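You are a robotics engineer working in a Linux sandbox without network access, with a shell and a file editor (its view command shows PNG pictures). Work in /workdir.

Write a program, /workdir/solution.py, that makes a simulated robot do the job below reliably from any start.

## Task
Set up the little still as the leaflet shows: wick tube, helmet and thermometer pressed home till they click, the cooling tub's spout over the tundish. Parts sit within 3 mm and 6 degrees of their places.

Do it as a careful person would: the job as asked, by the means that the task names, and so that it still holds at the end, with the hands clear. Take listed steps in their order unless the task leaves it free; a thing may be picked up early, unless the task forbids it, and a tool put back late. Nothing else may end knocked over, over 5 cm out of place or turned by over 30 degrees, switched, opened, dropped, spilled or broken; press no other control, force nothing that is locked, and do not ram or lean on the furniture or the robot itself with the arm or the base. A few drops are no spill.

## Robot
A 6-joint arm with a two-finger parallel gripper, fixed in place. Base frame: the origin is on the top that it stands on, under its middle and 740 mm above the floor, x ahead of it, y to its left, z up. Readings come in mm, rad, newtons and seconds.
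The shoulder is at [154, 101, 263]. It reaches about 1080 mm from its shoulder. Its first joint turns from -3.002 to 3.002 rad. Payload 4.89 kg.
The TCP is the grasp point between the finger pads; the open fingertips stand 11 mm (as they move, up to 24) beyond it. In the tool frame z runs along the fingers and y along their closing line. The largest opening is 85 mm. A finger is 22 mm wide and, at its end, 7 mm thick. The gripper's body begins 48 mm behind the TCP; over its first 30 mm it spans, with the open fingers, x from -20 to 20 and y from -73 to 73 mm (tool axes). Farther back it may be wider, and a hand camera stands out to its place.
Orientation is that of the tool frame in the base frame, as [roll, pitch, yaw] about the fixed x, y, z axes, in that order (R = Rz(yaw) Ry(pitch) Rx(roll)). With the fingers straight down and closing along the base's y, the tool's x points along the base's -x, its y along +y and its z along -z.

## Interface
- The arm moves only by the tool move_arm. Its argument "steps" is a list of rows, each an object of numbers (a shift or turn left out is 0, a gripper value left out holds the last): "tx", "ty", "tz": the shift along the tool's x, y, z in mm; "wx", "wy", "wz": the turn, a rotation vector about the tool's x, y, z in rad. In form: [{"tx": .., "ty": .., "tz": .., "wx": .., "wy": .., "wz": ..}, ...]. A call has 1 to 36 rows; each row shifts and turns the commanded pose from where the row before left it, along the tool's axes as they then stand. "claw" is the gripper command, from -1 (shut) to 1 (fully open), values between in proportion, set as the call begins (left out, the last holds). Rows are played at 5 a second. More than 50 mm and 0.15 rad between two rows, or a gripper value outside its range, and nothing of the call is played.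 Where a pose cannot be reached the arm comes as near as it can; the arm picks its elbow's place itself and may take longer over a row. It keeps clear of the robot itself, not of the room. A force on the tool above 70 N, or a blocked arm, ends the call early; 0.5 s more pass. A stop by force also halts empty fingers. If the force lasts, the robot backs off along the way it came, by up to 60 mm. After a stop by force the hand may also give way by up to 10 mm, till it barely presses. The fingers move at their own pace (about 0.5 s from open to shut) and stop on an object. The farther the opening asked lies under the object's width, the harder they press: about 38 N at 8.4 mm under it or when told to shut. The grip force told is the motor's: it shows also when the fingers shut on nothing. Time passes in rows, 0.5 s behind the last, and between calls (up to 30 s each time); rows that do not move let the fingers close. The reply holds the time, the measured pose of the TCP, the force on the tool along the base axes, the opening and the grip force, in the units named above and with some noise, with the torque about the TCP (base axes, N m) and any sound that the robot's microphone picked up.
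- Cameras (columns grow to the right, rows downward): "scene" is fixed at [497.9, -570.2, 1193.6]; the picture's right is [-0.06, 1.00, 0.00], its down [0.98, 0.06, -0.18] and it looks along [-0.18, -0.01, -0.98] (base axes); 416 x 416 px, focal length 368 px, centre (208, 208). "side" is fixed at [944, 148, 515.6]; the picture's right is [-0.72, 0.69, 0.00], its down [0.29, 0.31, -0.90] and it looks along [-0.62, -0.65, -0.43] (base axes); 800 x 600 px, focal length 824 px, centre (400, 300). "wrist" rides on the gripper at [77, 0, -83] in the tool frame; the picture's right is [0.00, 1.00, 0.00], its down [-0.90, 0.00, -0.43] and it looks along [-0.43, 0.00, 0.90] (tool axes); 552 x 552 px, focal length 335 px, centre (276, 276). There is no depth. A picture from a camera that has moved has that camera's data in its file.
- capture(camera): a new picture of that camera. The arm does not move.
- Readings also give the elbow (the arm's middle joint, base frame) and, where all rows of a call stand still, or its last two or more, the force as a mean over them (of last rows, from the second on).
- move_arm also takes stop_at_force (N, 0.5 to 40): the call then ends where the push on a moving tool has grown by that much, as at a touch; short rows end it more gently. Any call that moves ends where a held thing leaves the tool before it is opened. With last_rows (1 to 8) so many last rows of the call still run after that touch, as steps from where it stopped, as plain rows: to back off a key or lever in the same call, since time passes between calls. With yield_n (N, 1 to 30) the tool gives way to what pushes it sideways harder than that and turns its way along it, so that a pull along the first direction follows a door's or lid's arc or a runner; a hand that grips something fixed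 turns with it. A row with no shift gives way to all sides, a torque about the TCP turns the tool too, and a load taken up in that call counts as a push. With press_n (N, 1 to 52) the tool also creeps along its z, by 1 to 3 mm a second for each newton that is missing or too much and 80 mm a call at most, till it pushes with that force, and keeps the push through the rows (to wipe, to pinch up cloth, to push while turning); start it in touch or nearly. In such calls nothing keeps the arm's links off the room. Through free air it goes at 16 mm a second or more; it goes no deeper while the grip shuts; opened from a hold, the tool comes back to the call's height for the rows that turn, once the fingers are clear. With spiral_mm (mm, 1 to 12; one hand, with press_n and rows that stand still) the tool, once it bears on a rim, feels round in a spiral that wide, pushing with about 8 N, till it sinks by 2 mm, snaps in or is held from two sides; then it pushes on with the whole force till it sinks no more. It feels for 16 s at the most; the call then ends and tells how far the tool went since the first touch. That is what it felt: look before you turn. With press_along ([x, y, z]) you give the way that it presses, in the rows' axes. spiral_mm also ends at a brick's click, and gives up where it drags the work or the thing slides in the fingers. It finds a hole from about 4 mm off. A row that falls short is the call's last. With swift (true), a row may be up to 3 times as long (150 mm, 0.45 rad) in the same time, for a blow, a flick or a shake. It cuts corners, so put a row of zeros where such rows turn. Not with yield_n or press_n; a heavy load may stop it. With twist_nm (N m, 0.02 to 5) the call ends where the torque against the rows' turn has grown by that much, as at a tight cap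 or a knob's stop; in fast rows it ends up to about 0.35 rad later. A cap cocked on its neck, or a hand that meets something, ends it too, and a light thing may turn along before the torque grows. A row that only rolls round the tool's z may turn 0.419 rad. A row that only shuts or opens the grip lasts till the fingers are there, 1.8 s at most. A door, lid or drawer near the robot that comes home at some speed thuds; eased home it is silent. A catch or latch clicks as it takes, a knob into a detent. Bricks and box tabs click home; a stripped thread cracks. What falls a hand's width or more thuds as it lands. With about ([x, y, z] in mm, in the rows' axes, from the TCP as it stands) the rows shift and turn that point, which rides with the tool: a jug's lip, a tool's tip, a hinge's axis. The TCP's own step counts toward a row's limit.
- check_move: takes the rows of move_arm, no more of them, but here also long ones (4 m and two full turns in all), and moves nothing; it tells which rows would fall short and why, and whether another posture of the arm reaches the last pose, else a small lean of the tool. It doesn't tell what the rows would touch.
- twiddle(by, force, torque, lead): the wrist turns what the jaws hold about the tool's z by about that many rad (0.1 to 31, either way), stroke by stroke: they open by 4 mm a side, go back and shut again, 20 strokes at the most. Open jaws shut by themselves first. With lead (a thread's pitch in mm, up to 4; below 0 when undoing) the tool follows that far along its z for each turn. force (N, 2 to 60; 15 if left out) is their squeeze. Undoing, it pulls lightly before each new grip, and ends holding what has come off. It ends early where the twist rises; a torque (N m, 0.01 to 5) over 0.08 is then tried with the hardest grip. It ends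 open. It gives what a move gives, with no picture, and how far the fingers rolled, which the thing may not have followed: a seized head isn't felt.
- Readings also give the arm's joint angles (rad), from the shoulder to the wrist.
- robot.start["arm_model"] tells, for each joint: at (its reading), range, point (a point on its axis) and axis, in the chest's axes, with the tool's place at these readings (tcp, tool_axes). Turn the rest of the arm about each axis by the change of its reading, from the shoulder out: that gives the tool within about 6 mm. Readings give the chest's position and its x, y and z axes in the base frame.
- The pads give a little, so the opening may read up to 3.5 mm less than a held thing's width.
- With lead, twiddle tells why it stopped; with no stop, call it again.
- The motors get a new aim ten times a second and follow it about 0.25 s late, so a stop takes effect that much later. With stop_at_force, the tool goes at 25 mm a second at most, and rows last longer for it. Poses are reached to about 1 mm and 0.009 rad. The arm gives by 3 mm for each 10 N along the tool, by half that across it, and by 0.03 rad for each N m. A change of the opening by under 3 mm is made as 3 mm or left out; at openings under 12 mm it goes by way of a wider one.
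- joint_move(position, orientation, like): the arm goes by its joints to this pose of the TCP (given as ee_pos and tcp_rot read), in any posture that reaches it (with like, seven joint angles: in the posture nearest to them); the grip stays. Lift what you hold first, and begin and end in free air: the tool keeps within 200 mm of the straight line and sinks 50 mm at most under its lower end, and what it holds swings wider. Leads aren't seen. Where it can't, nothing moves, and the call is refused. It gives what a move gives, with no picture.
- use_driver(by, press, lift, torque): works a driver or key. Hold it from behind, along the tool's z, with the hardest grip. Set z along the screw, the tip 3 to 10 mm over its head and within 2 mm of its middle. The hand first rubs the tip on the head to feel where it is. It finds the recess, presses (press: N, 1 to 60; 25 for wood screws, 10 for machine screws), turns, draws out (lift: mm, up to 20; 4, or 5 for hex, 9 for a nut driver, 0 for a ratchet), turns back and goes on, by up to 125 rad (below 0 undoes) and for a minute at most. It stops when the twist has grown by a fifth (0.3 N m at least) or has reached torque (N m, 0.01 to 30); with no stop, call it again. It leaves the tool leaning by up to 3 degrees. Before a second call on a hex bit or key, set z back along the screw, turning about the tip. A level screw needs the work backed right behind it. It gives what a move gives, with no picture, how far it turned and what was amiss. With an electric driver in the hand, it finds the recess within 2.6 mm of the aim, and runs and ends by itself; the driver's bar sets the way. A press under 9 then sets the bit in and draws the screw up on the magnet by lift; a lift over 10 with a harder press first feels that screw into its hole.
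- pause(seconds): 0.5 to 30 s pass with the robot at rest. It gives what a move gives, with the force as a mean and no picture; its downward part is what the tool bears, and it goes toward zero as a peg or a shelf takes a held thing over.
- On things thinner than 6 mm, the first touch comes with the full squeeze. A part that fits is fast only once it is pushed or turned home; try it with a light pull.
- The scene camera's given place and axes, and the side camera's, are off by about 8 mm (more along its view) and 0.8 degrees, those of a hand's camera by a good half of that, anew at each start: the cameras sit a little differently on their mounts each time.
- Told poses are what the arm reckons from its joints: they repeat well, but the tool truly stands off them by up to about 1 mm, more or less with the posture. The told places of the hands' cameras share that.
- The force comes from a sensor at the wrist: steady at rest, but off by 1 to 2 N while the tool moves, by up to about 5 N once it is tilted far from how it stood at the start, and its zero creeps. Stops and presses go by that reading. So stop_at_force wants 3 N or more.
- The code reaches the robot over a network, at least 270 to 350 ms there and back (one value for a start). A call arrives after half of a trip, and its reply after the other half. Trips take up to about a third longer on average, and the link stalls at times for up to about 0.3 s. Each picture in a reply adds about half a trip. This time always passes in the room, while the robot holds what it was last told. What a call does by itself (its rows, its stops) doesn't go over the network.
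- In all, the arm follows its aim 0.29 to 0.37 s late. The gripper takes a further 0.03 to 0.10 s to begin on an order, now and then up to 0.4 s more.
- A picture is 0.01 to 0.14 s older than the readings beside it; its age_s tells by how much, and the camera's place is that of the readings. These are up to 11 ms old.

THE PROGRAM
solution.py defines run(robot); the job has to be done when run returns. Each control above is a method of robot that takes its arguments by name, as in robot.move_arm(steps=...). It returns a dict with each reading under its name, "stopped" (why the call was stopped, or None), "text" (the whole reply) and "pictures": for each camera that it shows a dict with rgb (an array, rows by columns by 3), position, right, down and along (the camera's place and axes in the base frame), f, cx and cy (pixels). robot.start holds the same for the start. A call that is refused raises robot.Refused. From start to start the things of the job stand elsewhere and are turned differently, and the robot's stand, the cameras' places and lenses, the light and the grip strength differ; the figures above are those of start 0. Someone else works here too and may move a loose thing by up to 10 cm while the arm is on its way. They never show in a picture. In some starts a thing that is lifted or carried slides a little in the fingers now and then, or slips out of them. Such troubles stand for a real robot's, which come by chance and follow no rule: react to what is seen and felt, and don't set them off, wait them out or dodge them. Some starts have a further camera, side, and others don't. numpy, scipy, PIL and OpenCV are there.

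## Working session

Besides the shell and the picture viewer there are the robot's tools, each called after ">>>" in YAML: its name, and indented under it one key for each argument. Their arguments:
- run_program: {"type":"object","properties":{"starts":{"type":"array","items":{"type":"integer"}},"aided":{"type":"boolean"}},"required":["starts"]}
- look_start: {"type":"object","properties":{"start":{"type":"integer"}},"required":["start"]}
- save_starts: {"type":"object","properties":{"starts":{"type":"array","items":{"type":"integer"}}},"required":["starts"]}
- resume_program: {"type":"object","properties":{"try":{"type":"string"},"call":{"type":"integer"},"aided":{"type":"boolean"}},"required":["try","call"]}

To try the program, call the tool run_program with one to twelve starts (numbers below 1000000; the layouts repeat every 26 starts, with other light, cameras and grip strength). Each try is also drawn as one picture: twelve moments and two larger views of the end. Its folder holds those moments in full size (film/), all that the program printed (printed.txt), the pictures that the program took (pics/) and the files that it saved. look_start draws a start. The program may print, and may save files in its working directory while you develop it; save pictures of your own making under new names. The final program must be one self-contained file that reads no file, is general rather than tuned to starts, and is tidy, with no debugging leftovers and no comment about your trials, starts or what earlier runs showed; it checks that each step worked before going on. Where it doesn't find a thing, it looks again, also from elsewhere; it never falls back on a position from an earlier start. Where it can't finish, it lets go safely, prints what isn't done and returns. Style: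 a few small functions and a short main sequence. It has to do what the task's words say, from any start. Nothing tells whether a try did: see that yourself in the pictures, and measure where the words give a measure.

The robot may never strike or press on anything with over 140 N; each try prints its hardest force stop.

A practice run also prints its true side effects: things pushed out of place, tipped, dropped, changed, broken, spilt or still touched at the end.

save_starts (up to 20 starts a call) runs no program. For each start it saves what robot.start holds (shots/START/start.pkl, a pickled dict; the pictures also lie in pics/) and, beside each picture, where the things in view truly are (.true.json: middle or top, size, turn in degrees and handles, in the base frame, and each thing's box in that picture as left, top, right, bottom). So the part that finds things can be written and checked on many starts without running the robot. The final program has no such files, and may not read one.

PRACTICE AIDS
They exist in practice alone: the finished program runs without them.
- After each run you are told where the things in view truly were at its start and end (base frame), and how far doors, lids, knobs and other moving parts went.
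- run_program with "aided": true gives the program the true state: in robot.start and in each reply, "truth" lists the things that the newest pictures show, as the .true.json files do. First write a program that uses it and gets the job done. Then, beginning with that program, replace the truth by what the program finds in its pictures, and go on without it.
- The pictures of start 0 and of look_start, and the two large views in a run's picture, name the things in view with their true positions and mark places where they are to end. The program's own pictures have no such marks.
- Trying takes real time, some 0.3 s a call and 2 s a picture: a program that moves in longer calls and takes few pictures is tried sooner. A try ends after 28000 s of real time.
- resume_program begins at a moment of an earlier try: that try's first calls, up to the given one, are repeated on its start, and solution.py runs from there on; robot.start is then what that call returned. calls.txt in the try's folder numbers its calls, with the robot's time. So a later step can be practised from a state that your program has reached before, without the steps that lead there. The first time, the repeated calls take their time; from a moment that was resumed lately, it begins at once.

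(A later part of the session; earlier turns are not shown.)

```bash
cd /workdir; cat src/d_view.py src/e_find.py
```

```text
# ---------------------------------------------------------------- pictures

TWISTS = np.diag([1, 1, 1, 0.03, 0.03, 0.03])
ON_TABLE = TWISTS[[0, 1, 5]]


def sample(image, pixels):
    """Bilinear samples of an image at (..., 2) pixel places; 0 outside of it."""
    places = pixels.reshape(-1, pixels.shape[-2], 2).astype(np.float32)
    values = cv2.remap(image, places, None, cv2.INTER_LINEAR)
    return values.reshape(pixels.shape[:-1] + image.shape[2:])


# For each paint, the mean and the spread of (hue, saturation, brightness) against the table's wood.
TONES = np.array([[(0.01, 0.00, -0.1), (0.03, 0.05, 0.45)],
                  [(0.11, -0.07, -0.35), (0.03, 0.07, 0.35)],
                  [(0.36, 0.28, -0.8), (0.14, 0.17, 0.55)],
                  [(-0.06, 0.45, -0.5), (0.07, 0.22, 0.5)],
                  [(-0.04, -0.25, 0.1), (0.035, 0.07, 0.4)],
                  [(-0.55, 0.12, -0.5), (0.22, 0.10, 0.5)],
                  [(-0.12, -0.55, -1.0), (0.13, 0.17, 0.6)],
                  [(0.00, -0.22, -1.2), (0.04, 0.11, 0.45)]], np.float32)


def tones(rgb):
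    """Hue, saturation and brightness, on scales where light and colour cast only shift them."""
    red, green, blue = np.moveaxis(np.log(rgb + 8), -1, 0)
    return np.stack([red - green - 0.42 * (green - blue), green - blue, (red + green + blue) / 3], axis=-1)


def wood_colour(rgb):
    """The table's colour: of the warm colours that fill much of a picture, the yellowest."""
    pixels = rgb[::2, ::2].reshape(-1, 3).astype(np.float32)
    red, green, blue = pixels.T
    pixels = pixels[(red < 246) & (green > 60) & (green > 1.2 * blue) & (red > green)]
    hue, saturation, _ = tones(pixels).T
    alike = hue < np.percentile(hue, 40)
    for _ in range(3):
        alike = np.hypot((hue - np.median(hue[alike])) / 0.03, (saturation - np.median(saturation[alike])) / 0.07) < 1
    return np.median(pixels[alike], axis=0)


def paint_map(rgb, wood):
    """How likely each pixel shows each paint; overexposed channels are read as wood would have them."""
    glare = np.clip(1.1 * cv2.medianBlur(rgb[..., 2].copy(), 121), 225, 252)
    rgb = cv2.GaussianBlur(rgb.astype(np.float32), (0, 0), 0.8)
    for channel in (1, 0):
        burnt = (rgb[..., channel] > 246) & (rgb[..., 2] < glare)
        rgb[burnt, channel] = np.maximum(rgb[burnt, channel], rgb[burnt, channel + 1] * wood[channel] / wood[channel + 1])
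    misses = ((tones(rgb) - tones(wood))[..., None, :] - TONES[:, 0]) / TONES[:, 1]
    odds = (1 + np.sum(misses ** 2, axis=-1) / 8) ** -5.5 / TONES[:, 1].prod(axis=1)
    return odds / odds.sum(axis=-1, keepdims=True)


def lenient(paints):
    """Glints and reflections mix paints up, so whatever isn't wood counts a little for each of them."""
    return 0.8 * paints + 0.2 * paints[..., COPPER:].sum(axis=-1, keepdims=True)


def edge_field(rgb):
    """Edge strength, 0 to 1 whatever the contrast, as a vector at twice the edge's angle."""
    lab = cv2.cvtColor(rgb.astype(np.float32) / 255, cv2.COLOR_RGB2Lab)
    lab = np.dstack([cv2.GaussianBlur(lab[..., 0], (0, 0), 0.6), 1.3 * cv2.GaussianBlur(lab[..., 1:], (0, 0), 0.9)])
    gx, gy = (cv2.Scharr(lab, -1, dx, 1 - dx) / 32 for dx in (1, 0))
    field = np.dstack([(gx * gx - gy * gy).sum(2), 2 * (gx * gy).sum(2)])
    size = np.sqrt(np.hypot(field[..., 0], field[..., 1]))
    local = cv2.GaussianBlur(cv2.dilate(size, np.ones((3, 3))), (0, 0), 1.5)
    return field / (local[..., None] ** 2 + 1.5 ** 2)


def hidden(points, eye, things):
    """Which points lie behind any of the things."""
    behind, rays = np.zeros(len(points), bool), unit(eye - points)
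    for thing in things:
        away = eye - thing.middle
        if away @ away - np.max(rays @ away) ** 2 < thing.shape.reach ** 2:
            back = inverse(thing.pose)
            behind |= thing.shape.hides(apply(back, points + 2 * rays), apply(back, eye))
    return behind


class View:
    """One picture, with its camera's pose and the maps that models are matched against."""

    def __init__(self, picture, mount=None, opening=None, wood=None):
        self.rgb, self.focal = picture["rgb"], picture["f"]
        self.centre = np.array([picture["cx"], picture["cy"]]) - 0.5
        self.told = frame(picture["position"])
        self.told[:3, :3] = Rotation.from_matrix(np.transpose([picture[k] for k in ("right", "down", "along")])).as_matrix()
        self.mount = np.eye(4) if mount is None else mount
        self.wood = wood_colour(self.rgb) if wood is None else wood
        self.edges, self.paints = edge_field(self.rgb), paint_map(self.rgb, self.wood)
        self.soft_edges = 1.5 * cv2.GaussianBlur(self.edges, (0, 0), 1.0)
        self.free = np.ones(self.rgb.shape[:2], np.float32)
        if opening is not None:
            self.blank_hand(opening)

    def blank_hand(self, opening):
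        """Takes the gripper out of the picture."""
        for corners in hand_corners(opening, 6):
            pixels = self.pixels(apply(inverse(LENS @ self.mount), corners))
            cv2.fillConvexPoly(self.free, cv2.convexHull(np.clip(pixels, -4000, 4000).astype(np.int32)), 0)
        self.free = cv2.erode(self.free, np.ones((5, 5)))

    @property
    def pose(self):
        return self.told @ self.mount

    def pixels(self, points):
        """Where points in the camera's own frame show."""
        return self.focal * points[..., :2] / np.maximum(points[..., 2:], 1) + self.centre

    def project(self, points):
        return self.pixels(apply(inverse(self.pose), points))

    def scale(self, point):
        """Pixels to the mm at a point."""
        return self.focal / np.linalg.norm(point - self.pose[:3, 3])

    def open_to(self, points, others):
        """Which points show in this picture, past the gripper and the other things."""
        if not len(points):
            return np.zeros(0, bool)
        return (sample(self.free, self.project(points)[None])[0] > 0.99) & ~hidden(points, self.pose[:3, 3], others)

    def outline(self, shape, pose, others, count):
        """A placed shape's outline points that show, and their normals in the picture."""
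        points, runs = shape.outline(apply(inverse(pose), self.pose[:3, 3]), count)
        points, runs = apply(pose, points), runs @ pose[:3, :3].T
        seen = self.open_to(points, others)
        points, runs = points[seen], runs[seen]
        along = unit(self.project(points + 0.1 * runs) - self.project(points))
        return points, along[:, ::-1] * (1, -1)

    def patches(self, shape, pose, others, count):
        """A placed shape's surface points that show, and their paints."""
        points, paints = shape.patches(apply(inverse(pose), self.pose[:3, 3]), pose[2, :3], count)
        points = apply(pose, points)
        seen = self.open_to(points, others)
        return points[seen], paints[seen]

    def unexplained(self, known):
        """The paint map without the paints that known things account for."""
        paints = self.paints * self.free[..., None]
        for thing in known:
            pixels = np.rint(self.project(apply(thing.pose, thing.shape.cloud))).astype(int)
            inside = np.all((pixels >= 0) & (pixels < self.free.shape[::-1]), axis=1)
            marks = np.zeros(paints.shape, np.uint8)
            marks[(*pixels[inside].T[::-1], thing.shape.cloud_paints[inside])] = 1
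            size = 3 + 2 * int(0.8 * thing.shape.spacing * self.scale(thing.middle))
            paints[cv2.dilate(marks, np.ones((size, size))) > 0] = 0
        return paints


def edge_match(field, pixels, normals):
    """How well the edges at these pixels run across the normals, -1 to 1."""
    doubled = np.c_[normals[:, 0] ** 2 - normals[:, 1] ** 2, 2 * normals[:, 0] * normals[:, 1]]
    return np.sum(sample(field, pixels) * doubled, axis=-1)


def edge_targets(view, points, normals, span):
    """For each outline point, the best edge within `span` pixels across it, and its strength."""
    offsets = np.linspace(-1.5, 1.5, 25) * span
    pixels = view.project(points)
    match = edge_match(view.edges, pixels + offsets[:, None, None] * normals, normals)
    peaks = (match[1:-1] >= match[:-2]) & (match[1:-1] >= match[2:])
    merit = peaks * match[1:-1] * np.exp(-0.5 * (offsets[1:-1, None] / span) ** 2)
    best, each = merit.argmax(0), np.arange(len(points))
    before, top, after = (match[best + k, each] for k in range(3))
    shift = np.clip(0.5 * (after - before) / (2 * top - before - after + 1e-6), -0.5, 0.5)
    offset = offsets[best + 1] + shift * (offsets[1] - offsets[0])
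    return pixels + offset[:, None] * normals, np.clip(merit.max(0), 0, 0.7)


def edge_pairs(shape, pose, views, others, count, span):
    """For each view that shows a shape: (view, outline points, normals, edges found, their strengths)."""
    outlines = [(view, *view.outline(shape, pose, others, count)) for view in views]
    return [(*outline, *edge_targets(*outline, span)) for outline in outlines if len(outline[1]) > 8]


def robust_step(misses, weights, softness, hold, gone):
    """The parameters that minimise `misses(parameters)`, outliers weighted down.

    `hold` pulls each parameter back to where it was before it had moved by `gone`.
    """
    step = np.zeros(len(gone))
    base = misses(step)
    slope = np.transpose([(misses(0.01 * row) - base) / 0.01 for row in np.eye(len(step))])
    for _ in range(4):
        pull = slope.T * weights / (1 + ((base + slope @ step) / softness) ** 2)
        step = -np.linalg.solve(pull @ slope + np.diag(0.3 + hold + 0 * step), pull @ base + hold * gone)
    return step


def nudged(pose, twist, about):
    """A pose shifted by twist[:3] and turned by twist[3:] (base axes) about a point."""
    return frame(about + twist[:3], twist[3:]) @ frame(-about) @ pose


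def fit(shape, pose, views, freedoms, others=(), spans=(4, 3, 2, 1.5, 1, 1), count=300, hold=0.0):
    """Moves a shape onto the pictures' edges; `freedoms` are the twists that it may follow."""
    gone = np.zeros(len(freedoms))
    for span in spans:
        about, pairs = apply(pose, shape.middle), edge_pairs(shape, pose, views, others, count, span)
        if not pairs:
            break

        def misses(step):
            move = nudged(np.eye(4), step @ freedoms, about)
            return np.concatenate([np.sum((view.project(apply(move, points)) - targets) * normals, axis=1)
                                   for view, points, normals, targets, _ in pairs])

        step = robust_step(misses, np.concatenate([pair[4] for pair in pairs]), span / 2, np.asarray(hold), gone)
        pose, gone = nudged(pose, step @ freedoms, about), gone + step
    return pose


def calibrate(shape, pose, views, spans, others=()):
    """Fits a shape's place on the table together with the camera mount that the views share."""
    mount = views[0].mount
    for span in spans:
        about, pairs = apply(pose, shape.middle), edge_pairs(shape, pose, views, others, 900, span)

        def moved(step):
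            return nudged(np.eye(4), step[:3] @ ON_TABLE, about), mount @ frame(step[3:6], step[6:] / 300)

        def misses(step):
            move, seat = moved(step)
            return np.concatenate([np.sum((view.pixels(apply(inverse(view.told @ seat) @ move, points)) - targets) * normals, axis=1)
                                   for view, points, normals, targets, _ in pairs])

        move, mount = moved(robust_step(misses, np.concatenate([pair[4] for pair in pairs]), span / 2, 0, np.zeros(9)))
        pose = move @ pose
        for view in views:
            view.mount = mount
    return pose, mount


# ---------------------------------------------------------------- finding things

def grid(half_length, half_width, step):
    """Points on the xy plane, in rows and columns."""
    xs, ys = (step * np.arange(-(half // step), half // step + 1) for half in (half_length, half_width))
    return np.dstack([*np.meshgrid(xs, ys), np.zeros((len(ys), len(xs)))])


def floor_under(points, supports):
    """The height of the table, the rack or the board at these points."""
    height = np.zeros(points.shape[:-1])
    for support in supports:
        local = apply(inverse(support.pose), points) - support.shape.middle
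        height[np.all(np.abs(local[..., :2]) < support.shape.half[:2], axis=-1)] = support.top
    return height


@lru_cache
def rests(shape):
    """The ways in which a shape can lie on a level top, or very nearly; the upright one first."""
    found = [np.eye(4)]
    tilts = np.radians(np.arange(12, 193, 2))
    for roll in np.radians(np.arange(0, 1 if shape.round else 360, 30)):
        downs = np.c_[np.sin(tilts), 0 * tilts, -np.cos(tilts)] @ spin(roll)[:3, :3]
        heights = np.max((shape.hull - shape.centroid) @ downs.T, axis=0) + 0.1 * shape.reach * tilts
        lowest = heights == ndimage.minimum_filter1d(heights, 7)
        found += [pitch(tilt) @ spin(roll) for tilt in tilts[3:-3][lowest[3:-3]]]
    return [frame(-apply(pose, shape.middle) * (1, 1, 0) - UP * apply(pose, shape.hull)[:, 2].min()) @ pose for pose in found]


def headings(shape, rest):
    """The turns about the vertical that are worth telling apart."""
    if shape.round and abs(rest[2, 2]) > 0.99:
        return [0.0]
    return np.radians(np.arange(0, 360, 6 if shape.reach > 50 and rest[2, 2] == 1 else 15))


@lru_cache(None)
def marks(shape, up):
    """Some points, with their paints, that show from above or aslant when this axis of the shape is up."""
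    aside = unit(np.cross(up, (1, 2, 3)))
    eyes = [1e4 * apply(frame(turn=np.multiply(up, turn)), up + 0.7 * aside) for turn in np.arange(4) * np.pi / 2]
    points, paints = (np.concatenate(group) for group in zip(*(shape.patches(eye, up, 200) for eye in eyes)))
    chosen = spread(np.ones(len(points)), 48)
    return points[chosen], paints[chosen]


class Clues:
    """How much of each paint the pictures agree on, in level slices over a patch of the table."""

    def __init__(self, views, patch, half_sizes, step, known):
        self.patch, self.step, self.views = patch, step, views
        self.ground = apply(patch, grid(*half_sizes, step))
        self.ground[..., 2] = floor_under(self.ground, [thing for thing in known if thing.top])
        self.maps = [np.dstack([lenient(view.unexplained(known)), view.free]) for view in views]
        self.slices = {}

    def level(self, number):
        if number not in self.slices:
            points = self.ground + UP * number * 2 * self.step
            total = sum(sample(paints, view.project(points)) for view, paints in zip(self.views, self.maps))
            self.slices[number] = np.moveaxis(total[..., :-1] / (total[..., -1:] + 0.5), -1, 0).copy()
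        return self.slices[number]

    def support(self, shape, rest):
        """For every spot, how well the paints there suit a shape that lies this way."""
        points, paints = marks(shape, tuple(rest[2, :3].round(3)))
        cells = np.rint(apply(rest, points) / self.step / (1, 1, 2)).astype(int)
        rows, columns = self.ground.shape[:2]
        rim = np.abs(cells).max()
        total = np.zeros((rows + 2 * rim, columns + 2 * rim), np.float32)
        for (x, y, z), paint in zip(cells, paints):
            total[rim - y:rim - y + rows, rim - x:rim - x + columns] += self.level(z)[paint]
        total = total[rim:rim + rows, rim:rim + columns] / len(cells)
        return total - 0.6 * cv2.blur(total, (3 * rim, 3 * rim))

    def guesses(self, shape, ways, spots, each=24):
        """For the likeliest spots, the likeliest poses there."""
        ways = [spin(turn) @ way for way in ways for turn in headings(shape, way)]
        maps = np.array([self.support(shape, way).astype(np.float16) for way in ways])
        best, near = maps.max(axis=0), int(shape.reach / self.step / 2) + 1
        least = max(0.03, best.max() / (spots + 1))
        for _ in range(spots):
            row, column = np.unravel_index(best.argmax(), best.shape)
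            if best[row, column] < least:
                return
            window = np.s_[max(row - near, 0):row + near + 1, max(column - near, 0):column + near + 1]
            local = maps[(slice(None), *window)].reshape(len(ways), -1)
            places = self.ground[window].reshape(-1, 3)[local.argmax(axis=1)]
            yield [frame(places[k] - self.patch[:3, 3]) @ self.patch @ ways[k] for k in np.argsort(-local.max(axis=1))[:each]]
            best[max(row - 2 * near, 0):row + 2 * near + 1, max(column - 2 * near, 0):column + 2 * near + 1] = 0


def agreement(shape, pose, views, others, shifts=np.zeros((1, 3))):
    """How well edges and paints bear a pose out, 0 to 1, for each of the shifts."""
    edges, paints = [np.zeros((len(shifts), 12))], [np.zeros((len(shifts), 4))]
    for view in views:
        points, normals = view.outline(shape, pose, others, 120)
        if len(points):
            edges.append(edge_match(view.soft_edges, view.project(points + shifts[:, None]), normals))
        points, expected = view.patches(shape, pose, others, 100)
        if len(points):
            shown = lenient(sample(view.paints, view.project(points + shifts[:, None])))
            paints.append(shown[:, np.arange(len(points)), expected])
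    return np.hstack(edges).mean(axis=1) * (0.3 + 0.7 * np.sqrt(np.hstack(paints).mean(axis=1)))


def best_views(views, point, count=5):
    """The nearest of the views that show a point."""
    return sorted((view for view in views if view.open_to(point[None], [])[0]), key=lambda view: -view.scale(point))[:count]


def turned(shape, pose, views, others):
    """The pose turned about the shape's own axis, if its spout, legs or coil agree clearly better so."""
    if shape.round:
        return pose
    poses = [pose @ spin(turn) for turn in np.radians(np.arange(0, 360, 4))]
    scores = np.array([agreement(shape.lugs, pose, views, others)[0] for pose in poses])
    return poses[scores.argmax()] if scores.max() > scores[0] + 0.08 else pose


def combed(shape, views, patch, half_sizes, turns):
    """(agreement, pose) of the best of all upright poses on a patch."""
    shifts = grid(30, 30, 5).reshape(-1, 3) @ patch[:3, :3].T
    poses = [patch @ frame(at) @ spin(turn) for at in grid(*half_sizes, 60).reshape(-1, 3) for turn in turns]
    scores = np.array([agreement(shape, pose, views, [], shifts) for pose in poses])
    poses = [fit(shape, frame(shifts[scores[k].argmax()]) @ poses[k], views, ON_TABLE) for k in np.argsort(-scores.max(axis=1))[:8]]
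    return max(((agreement(shape, pose, views, [])[0], pose) for pose in poses), key=lambda sighting: sighting[0])


def sightings(shape, clues, known, ways, spots):
    """(agreement, pose) for the places where a shape may lie in one of these ways, the best first."""
    shifts = grid(3 * clues.step, 3 * clues.step, clues.step / 2).reshape(-1, 3)
    found = []
    for poses in clues.guesses(shape, ways, spots):
        views = best_views(clues.views, apply(poses[0], shape.middle))
        scores = np.array([agreement(shape, pose, views, known, shifts) for pose in poses])
        for k in np.argsort(-scores.max(axis=1))[:3]:
            pose = fit(shape, frame(shifts[scores[k].argmax()]) @ poses[k], views, ON_TABLE, known, (4, 3, 2, 1), 200)
            found.append((agreement(shape, pose, views, known)[0] * (1 if pose[2, 2] > 0.99 else 0.88), pose))
    return sorted(found, key=lambda sighting: -sighting[0])


def all_sightings(shape, clues, known, spots):
    """Upright sightings, and tipped ones too unless an upright one is beyond doubt."""
    found = sightings(shape, clues, known, rests(shape)[:1], spots)
    if not found or found[0][0] < (0.7 if shape.round else 0.5):
        found += sightings(shape, clues, known, rests(shape)[1:], spots)
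    return sorted(found, key=lambda sighting: -sighting[0])


def refined(shape, pose, views, others):
    """A closer fit; a tipped thing may also lean and roll, given pictures from two sides."""
    pose = turned(shape, pose, views, others)
    if tilt_of(pose) > 0.1 and len(views) > 1:
        return fit(shape, pose, views, TWISTS, others, count=500, hold=(0, 0, 20, 10, 10, 0))
    return fit(shape, pose, views, ON_TABLE, others, count=500)


def collides(shape, pose, things):
    points = apply(pose, shape.cloud)
    return any(np.mean(thing.shape.distance(apply(inverse(thing.pose), points)) < 2.5) > 0.12 for thing in things if not thing.top)


def share_out(hunches):
    """Pairs parts with places so that their sightings agree best on the whole; gives (part, agreement, pose)."""
    places, table = [], {}
    for row, (part, found) in enumerate(hunches.items()):
        for score, pose in found:
            middle = apply(pose, part.shape.middle)[:2]
            column = next((k for k, place in enumerate(places) if np.linalg.norm(place - middle) < 15), len(places))
            places[column:column + 1] = places[column:column + 1] or [middle]
            table.setdefault((row, column), (part, score, pose))
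    gains = np.zeros((len(hunches), len(places)))
    for cell, (_, score, _) in table.items():
        gains[cell] = score
    return [table[cell] for cell in zip(*linear_sum_assignment(gains, maximize=True)) if cell in table]


def identify(parts, views, patch, half_sizes, known, needs):
    """Gives a pose to those of the parts that show well enough on a patch; tells where the others may be."""
    hunches, known = {}, list(known)
    for need, spots in needs:
        if any(part.pose is None for part in parts):
            clues = Clues(views, patch, half_sizes, 3, known)
            hunches = {part: all_sightings(part.shape, clues, known, spots) for part in parts if part.pose is None}
            for part, score, pose in sorted(share_out(hunches), key=lambda share: -share[0].shape.reach):
                if score > need and not collides(part.shape, pose, known):
                    part.pose = refined(part.shape, pose, best_views(views, apply(pose, part.shape.middle)), known)
                    known.append(part)
    left = [(score, part, pose) for part, found in hunches.items() if part.pose is None for score, pose in found]
    return [apply(pose, part.shape.middle) for _, part, pose in sorted(left, key=lambda hunch: -hunch[0])
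            if not collides(part.shape, pose, known)]
```

```bash
cd /workdir; cat src/f_arm.py src/g_plan.py
```

```text
# ---------------------------------------------------------------- the arm's geometry

SHOULDER = np.array([60.0, 0.0, 263.0])
UPPER_ARM, FOREARM, WRIST_ASIDE, WRIST_AHEAD, HAND = 425.0, 392.0, 134.0, 100.0, 242.0
JOINT_LOW = np.array([-2.9, -0.9, 0.2, -1.05, 0.35, -2.9])
JOINT_HIGH = np.array([2.9, 1.9, 2.72, 4.6, 2.8, 2.9])
WIDE = 85.0
LENS = frame((77.1, 0, -83.6)) @ pitch(-np.arcsin(0.43)) @ spin(np.pi / 2)


def arm_chain(joints):
    """The tool's pose at these joint angles, and the places of the joints from the elbow out."""
    swing, shoulder, elbow, wrist, side, roll = joints
    upper = frame(SHOULDER) @ spin(swing) @ pitch(shoulder)
    fore = upper @ frame((0, 7, UPPER_ARM)) @ pitch(elbow)
    first = fore @ frame((0, 0, FOREARM)) @ pitch(-wrist)
    second = first @ frame((0, WRIST_ASIDE - 7, 0))
    third = second @ frame((WRIST_AHEAD, 0, 0), (-side, 0, 0))
    tool = third @ frame(turn=(-np.pi / 2, 0, 0)) @ frame((0, 0, HAND)) @ spin(roll + np.pi)
    return tool, np.array([pose[:3, 3] for pose in (fore @ frame((0, 130, 0)), fore, first, second, third, backed(tool, 160))])


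def arm_joints(tool, slack=0.0):
    """The elbow-up joint angles for a tool pose, or None where it is out of comfortable reach."""
    x, y, z = apply(tool, (0, 0, -HAND)) - SHOULDER
    if np.hypot(x, y) < WRIST_ASIDE + 20:
        return None
    swing = wrap(np.arctan2(y, x) - np.arcsin(WRIST_ASIDE / np.hypot(x, y)))
    axes = spin(-swing)[:3, :3] @ tool[:3, :3]
    side, lean = np.arccos(axes[1, 2]), np.arctan2(-axes[0, 2], -axes[2, 2])
    out = np.sqrt(x * x + y * y - WRIST_ASIDE ** 2) - WRIST_AHEAD * np.cos(lean)
    high = z + WRIST_AHEAD * np.sin(lean)
    bend = (out ** 2 + high ** 2 - UPPER_ARM ** 2 - FOREARM ** 2) / (2 * UPPER_ARM * FOREARM)
    if abs(bend) > 1:
        return None
    elbow = np.arccos(bend)
    shoulder = np.arctan2(out, high) - np.arctan2(FOREARM * np.sin(elbow), UPPER_ARM + FOREARM * bend)
    ahead = np.array([np.cos(lean), 0, -np.sin(lean)]) @ axes
    joints = np.array([swing, shoulder, elbow, shoulder + elbow - lean, side, np.arctan2(ahead[1], -ahead[0])])
    return joints if np.all((joints > JOINT_LOW - slack) & (joints < JOINT_HIGH + slack)) else None


def fingertip(opening):
    """How far the fingertips stand beyond the tool point."""
    return np.interp(opening, (0, 15, 30, 50, 70, 85), (23.9, 24.3, 23.8, 21.0, 16.3, 11.0))


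def hand_boxes(opening):
    """(low corner, high corner) of the boxes that make up the hand's +y half, in the tool frame."""
    gap, tip = opening / 2, fingertip(opening)
    return np.array([[(-8, gap, tip - 38), (8, gap + 7.5, tip)],
                     [(-11, gap, tip - 38), (11, gap + 7.5, tip - 2.5)],
                     [(-7.5, gap, tip - 38), (7.5, gap + 15, tip - 7)],
                     [(-14, gap, tip - 48), (14, gap + 21, tip - 38)],
                     [(-20, gap - 6, -95), (20, gap + 33, tip - 48)],
                     [(-20, 0, -95), (20, 45, -48)],
                     [(-38, 0, -150), (38, 55, -78)],
                     [(20, 0, -115), (102, 22, -66)]])


@lru_cache
def hand_corners(opening, boxes=8):
    """The corners of the hand's first boxes, on both sides."""
    picks = np.array(list(itertools.product((0, 1), repeat=3)))
    corners = hand_boxes(opening)[:boxes, picks, np.arange(3)]
    return np.vstack([corners, corners * (1, -1, 1)])


@lru_cache
def hand_balls(opening):
    """Balls (x, y, z, radius) that cover the hand's surface, in the tool frame."""
    groups = []
    for (low, high), step, radius in zip(hand_boxes(opening), (3, 3, 4, 6, 8, 10, 10, 10), (0, 0, 0, 2, 4, 5, 6, 6)):
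        axes = [np.linspace(a, b, int((b - a) / step) + 2) for a, b in zip(low, high)]
        grid = np.stack(np.meshgrid(*axes), axis=-1).reshape(-1, 3)
        skin = grid[((grid == low) | (grid == high)).any(axis=1)]
        groups.append(np.c_[skin, np.full(len(skin), radius)])
    return np.vstack(groups + [group * (1, -1, 1, 1) for group in groups])


def arm_balls(joints):
    """Balls that cover the elbow, the forearm and the wrist, with a margin."""
    housing, elbow, *wrist = arm_chain(joints)[1]
    centres = np.vstack([housing, np.linspace(elbow, wrist[0], 7), wrist[1:], (wrist[-2] + wrist[-1]) / 2])
    return np.c_[centres, [85, 80] + [66] * 6 + [68, 64, 52, 56]]


def placed(pose, balls):
    return np.c_[apply(pose, balls[:, :3]), balls[:, 3]]


def gaps(balls, things):
    """How far the balls stay from the table, and from each of the things near them."""
    centres, radii = balls[:, :3], balls[:, 3]
    low, high = centres.min(0) - radii.max(), centres.max(0) + radii.max()
    found = [np.min(centres[:, 2] - radii)]
    for thing in things:
        middle, reach = thing.middle, thing.shape.reach + 25
        if np.linalg.norm(middle - np.clip(middle, low, high)) < reach:
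            back = inverse(thing.pose)
            local = apply(back, centres)
            span = (thing.shape.middle - thing.shape.low + 25) + radii[:, None]
            near = np.all(np.abs(local - thing.shape.middle) < span, axis=1)
            found.append(np.min(thing.shape.distance(local[near]) - radii[near], initial=25))
    return np.array(found)


# ---------------------------------------------------------------- choosing grasps and paths

PLAY = 13.0         # the jaws open this much wider than what they take
HOVER = 65.0        # the hand looks at a part from this far behind its grasp
ABOVE = 18.0        # a part is aimed from this far over the rim of its seat
MARGIN = 14.0       # kept from everything while under way


@dataclass
class Plan:
    cost: float
    width: float = 0.0
    lift: float = 0.0
    pick: np.ndarray = None     # the tool's pose as it takes the part
    drop: np.ndarray = None     # and as it lets it go


def load_balls(shape, pose):
    return np.c_[apply(pose, shape.cloud), np.zeros(len(shape.cloud))]


def body_gaps(tool, opening, things):
    """The gaps round the hand and the arm; a negative one where the pose is out of reach."""
    joints = arm_joints(tool, 0.05)
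    if joints is None:
        return np.array([-1.0])
    return np.r_[gaps(placed(tool, hand_balls(round(opening))), things), gaps(arm_balls(joints), things)]


def tightness(found):
    return np.sum(7 * np.exp(-found / 3)) if found.min() > 1 else np.inf


def slant(tools):
    return 4 * np.arccos(np.clip(-tools[..., 2, 2], -1, 1)) ** 2 + 6 * np.abs(tools[..., 2, 1])


def posture_cost(tool, start):
    """How awkward a tool pose is, coming from the joint angles `start`."""
    joints = arm_joints(tool)
    if joints is None:
        return np.inf
    margin = np.minimum(joints - JOINT_LOW, JOINT_HIGH - joints)
    return slant(tool) + np.sum(3 * np.exp(-margin / 0.1)) + 0.3 * abs(joints[5] - start[5])


def cheapest(options, bounds, extra, limit):
    """The option with the least bound + extra(option) under the limit, and that sum."""
    best = None
    for index in np.argsort(bounds):
        if bounds[index] >= limit:
            break
        cost = bounds[index] + extra(options[index])
        if cost < limit:
            best, limit = options[index], cost
    return best, np.inf if best is None else limit


def access_cost(tool, width, things, lift):
    """How tight it is to come to this pose along the fingers, to shut them, and to lift."""
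    opening, worst = min(width + PLAY, WIDE), 0.0
    steps = [(backed(tool, distance), opening) for distance in (0, HOVER, 15, 35)]
    for pose, gap in steps + [(raised(tool, height), width) for height in (0, lift / 2, lift)]:
        worst = max(worst, tightness(body_gaps(pose, gap, things)))
        if worst == np.inf:
            break
    return worst


def grasps(part):
    """Ways to hold a part: (the tool's pose in its frame, its width there, how loose that hold is)."""
    line = np.outer(np.linspace(-5, 5, 21), UP)
    for lean, depth, aside in itertools.product(np.radians(np.arange(0, 360, 15)), (10, 7, 5, 3, 1), (0, -3, 3, -6, 6)):
        tips = pitch(lean) @ frame((aside, 0, depth))
        across, _, beyond = apply(inverse(tips), line).T
        covered = np.mean((np.abs(across) < 9) & (beyond < -0.7))
        if covered > 0.45:
            for grip, width, drawback in part.grips:
                yield backed(grip @ tips, fingertip(width)), width, 6 * (1 - covered) + 0.2 * (10 - depth) + 0.4 * abs(aside) + drawback


def fits_in_hand(part, grasp, width):
    """Whether only the pads touch the part."""
    for pose, opening in ((grasp, width + 5), (backed(grasp, 12), width + PLAY), (backed(grasp, 30), width + PLAY)):
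        balls = placed(pose, hand_balls(round(opening)))
        if np.min(part.shape.distance(balls[:, :3]) - balls[:, 3]) < 1.2:
            return False
    return True


def lift_height(part, things):
    """How far a part has to rise to come free, or as free as it can."""
    widest = 0.0
    for height in range(8, 90, 3):
        gap = gaps(load_balls(part.shape, raised(part.pose, height)), things).min()
        if gap >= MARGIN or 6 < widest > gap + 1:
            break
        widest = max(widest, gap)
    return height


def over_table(tools, width):
    """Those of the tool poses that point no higher than level and keep the hand off the table."""
    corners = hand_corners(round(width)).reshape(-1, 3)
    return tools[(np.min(tools[:, 2, :3] @ corners.T, axis=1) + tools[:, 2, 3] > 1) & (tools[:, 2, 2] < 0.3)]


def best_tool(tools, width, things, lift, awkwardness, limit):
    """Of some tool poses, the one that is easiest to get to, and its cost."""
    tools = tools[slant(tools) < min(limit, slant(tools).min() + 3)]
    return cheapest(tools, [awkwardness(tool) for tool in tools], lambda tool: access_cost(tool, width, things, lift), limit)


def plan_move(part, goals, entry, things, awkwardness):
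    """The best way to take a part from where it lies to one of the goals, or None."""
    starts, lift = part.likenesses(part.pose), lift_height(part, things)
    options, best, patience = [], None, np.inf
    for grasp, width, looseness in grasps(part):
        picks, drops = (over_table(poses @ grasp, width) for poses in (starts, goals))
        if len(picks) and len(drops):
            options.append((looseness + slant(picks).min() + slant(drops).min(), looseness, grasp, width, picks, drops))
    for bound, looseness, grasp, width, picks, drops in sorted(options, key=lambda option: option[0]):
        limit = best.cost if best else 40.0
        if bound < limit - 1.5 and patience > 0 and fits_in_hand(part, grasp, width):
            patience -= 1
            drop, setting = best_tool(drops, width, things, entry + ABOVE, awkwardness, limit - looseness - slant(picks).min())
            pick, taking = best_tool(picks, width, things, lift, awkwardness, limit - looseness - setting)
            if pick is not None:
                best = Plan(looseness + taking + setting, width, lift, pick, drop)
                patience = min(patience, best.cost ** 2 / 2)
    return best


def plan_regrip(part, spots, things, awkwardness):
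    """A way to lay a part on a free spot, less tipped if possible, where it can be taken better."""
    ways = {round(tilt_of(way) / 0.2): way for way in rests(part.shape) if tilt_of(way) < tilt_of(part.pose) + 0.2}
    free = [spot for spot in spots if gaps(np.array([[*spot + 30 * UP, part.shape.reach]]), things)[1:].min(initial=25) > 20]
    found = []
    for spot, turn, way in itertools.product(free, np.radians(np.arange(0, 360, 60)), ways.values()):
        laid = replace(part, pose=frame(spot) @ spin(turn) @ way)
        plan = plan_move(part, part.likenesses(laid.pose), 0, things, awkwardness)
        if plan:
            onward = plan_move(laid, part.likenesses(part.home), part.entry, things, awkwardness)
            found.append((plan.cost + (onward.cost if onward else 40 + 20 * tilt_of(way)), plan))
            if min(cost for cost, _ in found) < 20 + 3 * len(found):
                break
    if not found:
        raise Trouble("there is no way to take hold of it")
    return min(found, key=lambda option: option[0])[1]


def straight(start, goal):
    turn = turn_between(start, goal)
    return lambda s: frame(s * (goal[:3, 3] - start[:3, 3])) @ start @ frame(turn=s * turn)


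def sweep(start, goal):
    """The way that turns all joints evenly."""
    first, last = arm_joints(start, 0.1), arm_joints(goal, 0.1)
    return lambda s: arm_chain(first + s * (last - first))[0]


def through(poses):
    """The way through poses that are all turned alike."""
    points = np.array([pose[:3, 3] for pose in poses])
    gone = np.r_[0, np.cumsum(np.linalg.norm(np.diff(points, axis=0), axis=1))]
    return lambda s: frame([np.interp(s * gone[-1], gone, axis) for axis in points.T] - points[0]) @ poses[0]


def strides(way, step):
    """How many steps of this length a way takes; turning counts by the sweep of the hand."""
    poses = [way(s) for s in np.linspace(0, 1, 9)]
    return int(8 * max(max(np.multiply(apart(a, b), (1, 320))) for a, b in zip(poses, poses[1:])) / step) + 1


def is_clear(way, room, need):
    shares = np.linspace(0, 1, strides(way, 18) + 1)
    return all(room(way(s)) >= need for s in np.random.default_rng(0).permutation(shares))


def stairs(pose, room):
    """Paths that lead up from a pose, round whatever is in the way, and end with room to move off."""
    ways = unit(np.array([UP] + [(np.cos(a), np.sin(a), rise) for rise in (1.5, 0.2) for a in np.arange(8) * np.pi / 4]))
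    path, gap = [pose], room(pose)
    found = [path] if gap >= MARGIN else []
    while (path[-1][2, 3] < 420 or not found) and len(path) < 40:
        step, need = (6, min(gap, max(gap - 1, 4))) if gap < MARGIN else (24, MARGIN)
        onward = raised(path[-1], step)
        if room(onward) < min(gap + 3, MARGIN):
            onward = max((frame(step * way) @ path[-1] for way in ways), key=lambda pose: room(pose) + pose[2, 3] / 3)
        path, gap = path + [onward], room(onward)
        if gap < need:
            break
        found += [path] * bool(gap >= MARGIN)
    return found


def find_route(start, goal, room):
    """The lowest of the ways up, across and down along which `room(tool)` stays wide enough."""
    if apart(start, goal)[1] < 0.3 and is_clear(straight(start, goal), room, np.clip(room(start) - 2, 4, MARGIN)):
        return [straight(start, goal)]
    pairs = itertools.product(stairs(start, room), stairs(goal, room))
    for up, down in sorted(pairs, key=lambda pair: pair[0][-1][2, 3] + pair[1][-1][2, 3]):
        if is_clear(sweep(up[-1], down[-1]), room, MARGIN - 1):
            return [through(up), sweep(up[-1], down[-1]), through(down[::-1])]
    return None
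```

```bash
cd /workdir; cat src/h_move.py src/i_look.py
```

```text
# ---------------------------------------------------------------- moving

class Arm:
    """The robot, what it holds, and the things that it knows of."""

    def __init__(self, robot, things):
        self.robot, self.reply, self.things = robot, robot.start, things
        self.opening = WIDE
        self.load = self.in_hand = None
        self.mount, self.wood = np.eye(4), None
        self.floor = -np.inf        # the tool stays above this while things are unaccounted for
        self.shunned = []           # tool poses that did not work out
        self.heard = ""

    @property
    def tool(self):
        return frame(self.reply["ee_pos"], Rotation.from_euler("xyz", self.reply["tcp_rot"]).as_rotvec())

    @property
    def force(self):
        return np.array(self.reply["wrist_force"])

    @property
    def clicked(self):
        """Whether something has snapped home and not popped out again."""
        return max(self.heard.rfind("snap"), self.heard.rfind("click")) > self.heard.rfind("pop")

    def others(self, *left_out):
        return [thing for thing in self.things if thing.pose is not None and thing not in left_out]

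    def room(self, tool):
        """The least gap round the arm and its load at a tool pose."""
        things = self.others(self.load)
        gap = min(body_gaps(tool, self.opening, things).min(), tool[2, 3] - self.floor + MARGIN)
        if self.load and gap > 0:
            gap = min(gap, gaps(load_balls(self.load.shape, tool @ self.in_hand), things).min())
        return gap

    def awkwardness(self, tool):
        cost = posture_cost(tool, np.delete(self.reply["joint angles"], 2))
        return cost + sum(5 * np.exp(-np.dot(apart(tool, failed), (1 / 60, 2))) for failed in self.shunned if cost < np.inf)

    def play(self, poses, **options):
        """Plays the steps between the poses; tells why they stopped early, if they did."""
        steps = [(*(inverse(a) @ b)[:3, 3], *turn_between(a, b)) for a, b in zip(poses, poses[1:])]
        rows = [dict(zip(("tx", "ty", "tz", "wx", "wy", "wz"), map(float, step))) for step in steps]
        for first in range(0, len(rows), 36):
            self.reply = self.robot.move_arm(steps=rows[first:first + 36], **options)
            self.heard += str(self.reply.get("heard", ""))
            if self.load:
                self.load.pose = self.tool @ self.in_hand
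                if self.reply["gripper_width"] < self.opening - 5:
                    self.load = None
                    raise Trouble("it slipped out of the fingers")
            if self.reply["stopped"]:
                break
        return self.reply["stopped"]

    def follow(self, way):
        """Runs along a way, easing in and out."""
        count = int(1.6 * strides(way, 30 if self.load else 44)) + 1
        shares = (1 - np.cos(np.linspace(0, np.pi, count + 1))) / 2
        stopped = self.play([way(s) for s in shares])
        if stopped:
            raise Trouble(f"the arm was stopped: {stopped}")

    def shift(self, offset):
        self.follow(straight(self.tool, frame(offset) @ self.tool))

    def settle(self, goal, within=0.3):
        """Takes out what is left between the tool and its goal."""
        for _ in range(4):
            distance, angle = apart(self.tool, goal)
            if distance < within and angle < within / 100:
                return
            if distance > 40:
                break
            self.follow(straight(self.tool, goal))
        if apart(self.tool, goal)[0] > within + 1.5:
            raise Trouble("the arm does not get there")

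    def travel(self, goal, within=3.0):
        route = find_route(self.tool, goal, self.room)
        if route is None:
            raise Trouble("there is no free way")
        for way in route:
            if strides(way, 1) > 1:
                self.follow(way)
        self.settle(goal, within)

    def feel(self, goal, force, step=3.0):
        """Goes straight to the goal, stopping at a touch; tells whether there was one."""
        way = straight(self.tool, goal)
        return self.play([way(s) for s in np.linspace(0, 1, strides(way, step) + 1)], stop_at_force=force)

    def jaws(self, opening):
        self.opening = min(opening, WIDE)
        self.play([np.eye(4)] * 4, claw=2 * self.opening / WIDE - 1)

    def grip(self, part, width):
        """Shuts the jaws on a part that stands between them."""
        self.jaws(0)
        self.opening = self.reply["gripper_width"]
        if abs(self.opening - width) > 4.5:
            raise Trouble("the jaws did not take it")
        self.load, self.in_hand = part, inverse(self.tool) @ part.pose

    def release(self):
        """Opens the jaws a little, if they are shut on something, and draws them back."""
        self.load = None
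        if self.reply["grip_force"] > 5:
            self.jaws(self.opening + PLAY)
        if self.room(backed(self.tool, HOVER)) > min(self.room(self.tool), 2):
            self.follow(straight(self.tool, backed(self.tool, HOVER)))

    def look(self):
        picture = self.robot.capture(camera="wrist")["pictures"]["wrist"]
        return View(picture, self.mount, self.reply["gripper_width"], self.wood)

    def look_at(self, point, distance, earlier=(), slope=1.13, side=None, subject=None):
        """A view of a point from a free spot, away from the earlier ones, and not past other things."""
        options, costs, others = [], [], self.others(subject)
        for turn, rise in itertools.product(np.radians(np.arange(0, 360, 20)), (1.5, 1.3, 1.13, 0.95, 0.8)):
            camera = frame(point) @ spin(turn) @ pitch(-rise - np.pi / 2) @ frame((0, 0, -distance), (0, 0, -np.pi / 2))
            alike = sum(np.exp(-np.linalg.norm(camera[:3, 2] - unit(point - view.pose[:3, 3])) / 0.3) for view in earlier)
            aside = 0 if side is None else 3 * abs(wrap(turn - side))
            options.append(camera @ inverse(LENS))
            costs.append(self.awkwardness(options[-1]) + 8 * abs(rise - slope) + 12 * alike + aside)

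        def drawback(tool):
            if self.room(tool) < MARGIN + 4:
                return np.inf
            return 10 * hidden(point + grid(8, 8, 8).reshape(-1, 3), (tool @ LENS)[:3, 3], others).mean()

        tool, _ = cheapest(options, costs, drawback, np.inf)
        if tool is None:
            raise Trouble("there is no spot to look from")
        self.travel(tool, 10)
        return self.look()

    def look_round(self, point, distance, count, subject=None):
        """Views of a point from several sides."""
        views = []
        for _ in range(count):
            views.append(self.look_at(point, distance, views, subject=subject))
        return views


# ---------------------------------------------------------------- looking round

OVER_LEAFLET, OVER_PARTS = 305.0, 120.0     # heights at which the tool clears these
TABLE = (540, 285)                          # half the length and width that is searched round the board


def find_board(arm, board, scene):
    """Finds the base board from high over the spot that the scene camera watches, or from round it."""
    eye, along = scene.pose[:3, 3], scene.pose[:3, 2]
    for offset in sorted(grid(150, 150, 150).reshape(-1, 3), key=np.linalg.norm):
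        spot = eye - along * eye[2] / along[2] + offset
        with suppress(Trouble):
            view = arm.look_at(spot, 500, slope=1.5)
            found = sightings(board.shape, Clues([view], frame(spot), (330, 330), 5, []), [], rests(board.shape)[:1], 3)
            if found and found[0][0] > 0.3:
                board.pose, arm.wood = found[0][1], view.wood
                return view
    raise Trouble("the base board is not in sight")


def find_leaflet(arm, leaflet, board, views):
    """Finds the leaflet, which stands behind the board and faces it."""
    for x in (0, -200, 200):
        with suppress(Trouble):
            views = views + [arm.look_at(apply(board.pose, (x, 200, 100)), 540, slope=0.95, side=heading(-board.pose[:3, 1]))]
            score, pose = combed(leaflet.shape, views, board.pose @ frame((0, 270, 0)), (420, 60), np.radians(np.arange(-15, 16, 3)))
            if score > 0.25:
                leaflet.pose = pose
                return


def calibrate_on(arm, board, high):
    """Finds how the camera sits on the hand, and just where the board lies."""
    views, ahead = [high], heading(board.pose[:3, 0])
    for quarter, x in enumerate((70, -70, -70, 70)):
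        side = ahead + (quarter + 0.5) * np.pi / 2
        views.append(arm.look_at(apply(board.pose, (x, 0, 30)), 260, slope=(1.13, 1.3)[quarter % 2], side=side))
    board.pose, arm.mount = calibrate(board.shape, board.pose, views, (10, 10, 8, 6, 4, 3, 2, 1.5, 1, 1))
    if agreement(board.shape, board.pose, views, [])[0] < 0.35:
        raise Trouble("the base board does not show as it should")
    return views


def survey(arm, board, distance):
    """Views that cover the table round the board."""
    views = []
    for y, xs in ((-90, range(-400, 401, 200)), (70, range(400, -401, -200))):
        for x in xs:
            with suppress(Trouble):
                views.append(arm.look_at(apply(board.pose, (x, y, 0)), distance, slope=1.5, side=heading(y * board.pose[:3, 1])))
    return views


def find_rack(arm, rack, pipe, board, views):
    """Finds the rack by the swan neck that stands in it."""
    known = arm.others()
    found = sightings(pipe.shape, Clues(views, board.pose, TABLE, 3, known), known, [raised(rests(pipe.shape)[0], rack.top)], 3)
    if found and found[0][0] > 0.35:
        pipe.pose = found[0][1]
        pipe.pose = fit(pipe.shape, pipe.pose, best_views(views, pipe.middle), ON_TABLE, known, count=500)
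        rack.pose = raised(pipe.pose, -pipe.pose[2, 3])


def find_parts(arm, parts, views, patch, half_sizes):
    """Finds parts in the views, with closer looks wherever a missing one may be; tells whether all were found."""
    visited = []
    for hunch in identify(parts, views, patch, half_sizes, arm.others(), ((0.5, 4), (0.45, 10))):
        missing = [part for part in parts if part.pose is None]
        if missing and len(visited) < 4 + len(parts) and all(np.linalg.norm(hunch - place) > 35 for place in visited):
            visited.append(hunch)
            with suppress(Trouble):
                identify(missing, arm.look_round(hunch, 225, 3), frame(hunch * (1, 1, 0)), (45, 45), arm.others(), ((0.28, 2),))
    return all(part.pose is not None for part in parts)


def find_everything(arm, board, rack, leaflet, wall, parts):
    """Maps the table; parts that are not found now are searched for when their turn comes."""
    scene = View(arm.robot.start["pictures"]["scene"])
    arm.floor = OVER_LEAFLET
    high = find_board(arm, board, scene)
    wall.pose = board.pose @ frame((0, 460, 0))
    find_leaflet(arm, leaflet, board, [scene, high])
    arm.floor = OVER_PARTS if leaflet.pose is not None else OVER_LEAFLET
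    views = calibrate_on(arm, board, high) + survey(arm, board, 330)
    leaflet.pose = fit(leaflet.shape, leaflet.pose, views, ON_TABLE, spans=(6, 4, 2, 1))
    find_rack(arm, rack, next(part for part in parts if part.bridges_to), board, views)
    find_parts(arm, parts, views, board.pose, TABLE)
    arm.floor = -np.inf


def locate(part, view, earlier, others):
    """Fits a part to a new view and to the earlier ones, or fails if it is no longer where it was."""
    shifts = grid(6, 6, 1).reshape(-1, 3)
    pose = frame(shifts[agreement(part.shape, part.pose, [view], others, shifts).argmax()]) @ part.pose
    pose = refined(part.shape, pose, [*earlier, view], others)
    if agreement(part.shape, pose, [view], others)[0] < 0.2:
        raise Trouble("it is not where it was")
    part.pose = pose


def search(arm, part, board):
    """Finds a part anew: where it was last, then round there, then all over the table."""
    last, part.pose = part.pose, None
    arm.floor = OVER_PARTS
    try:
        if last is not None:
            spot = apply(last, part.shape.middle) * (1, 1, 0)
            with suppress(Trouble):
                if find_parts(arm, [part], arm.look_round(spot, 300, 3), frame(spot), (170, 170)):
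                    return
        if not any(find_parts(arm, [part], survey(arm, board, distance), board.pose, TABLE) for distance in (330, 270)):
            raise Trouble("it is nowhere in sight")
    finally:
        arm.floor = -np.inf


def study(arm, part, board):
    """Close views from two sides that tell just how a part lies."""
    for _ in range(2):
        if part.pose is not None:
            with suppress(Trouble):
                views = arm.look_round(part.middle, 150 + part.shape.reach, 2, part)
                locate(part, views[1], views[:1], arm.others(part))
                return views
        search(arm, part, board)
    return []
```

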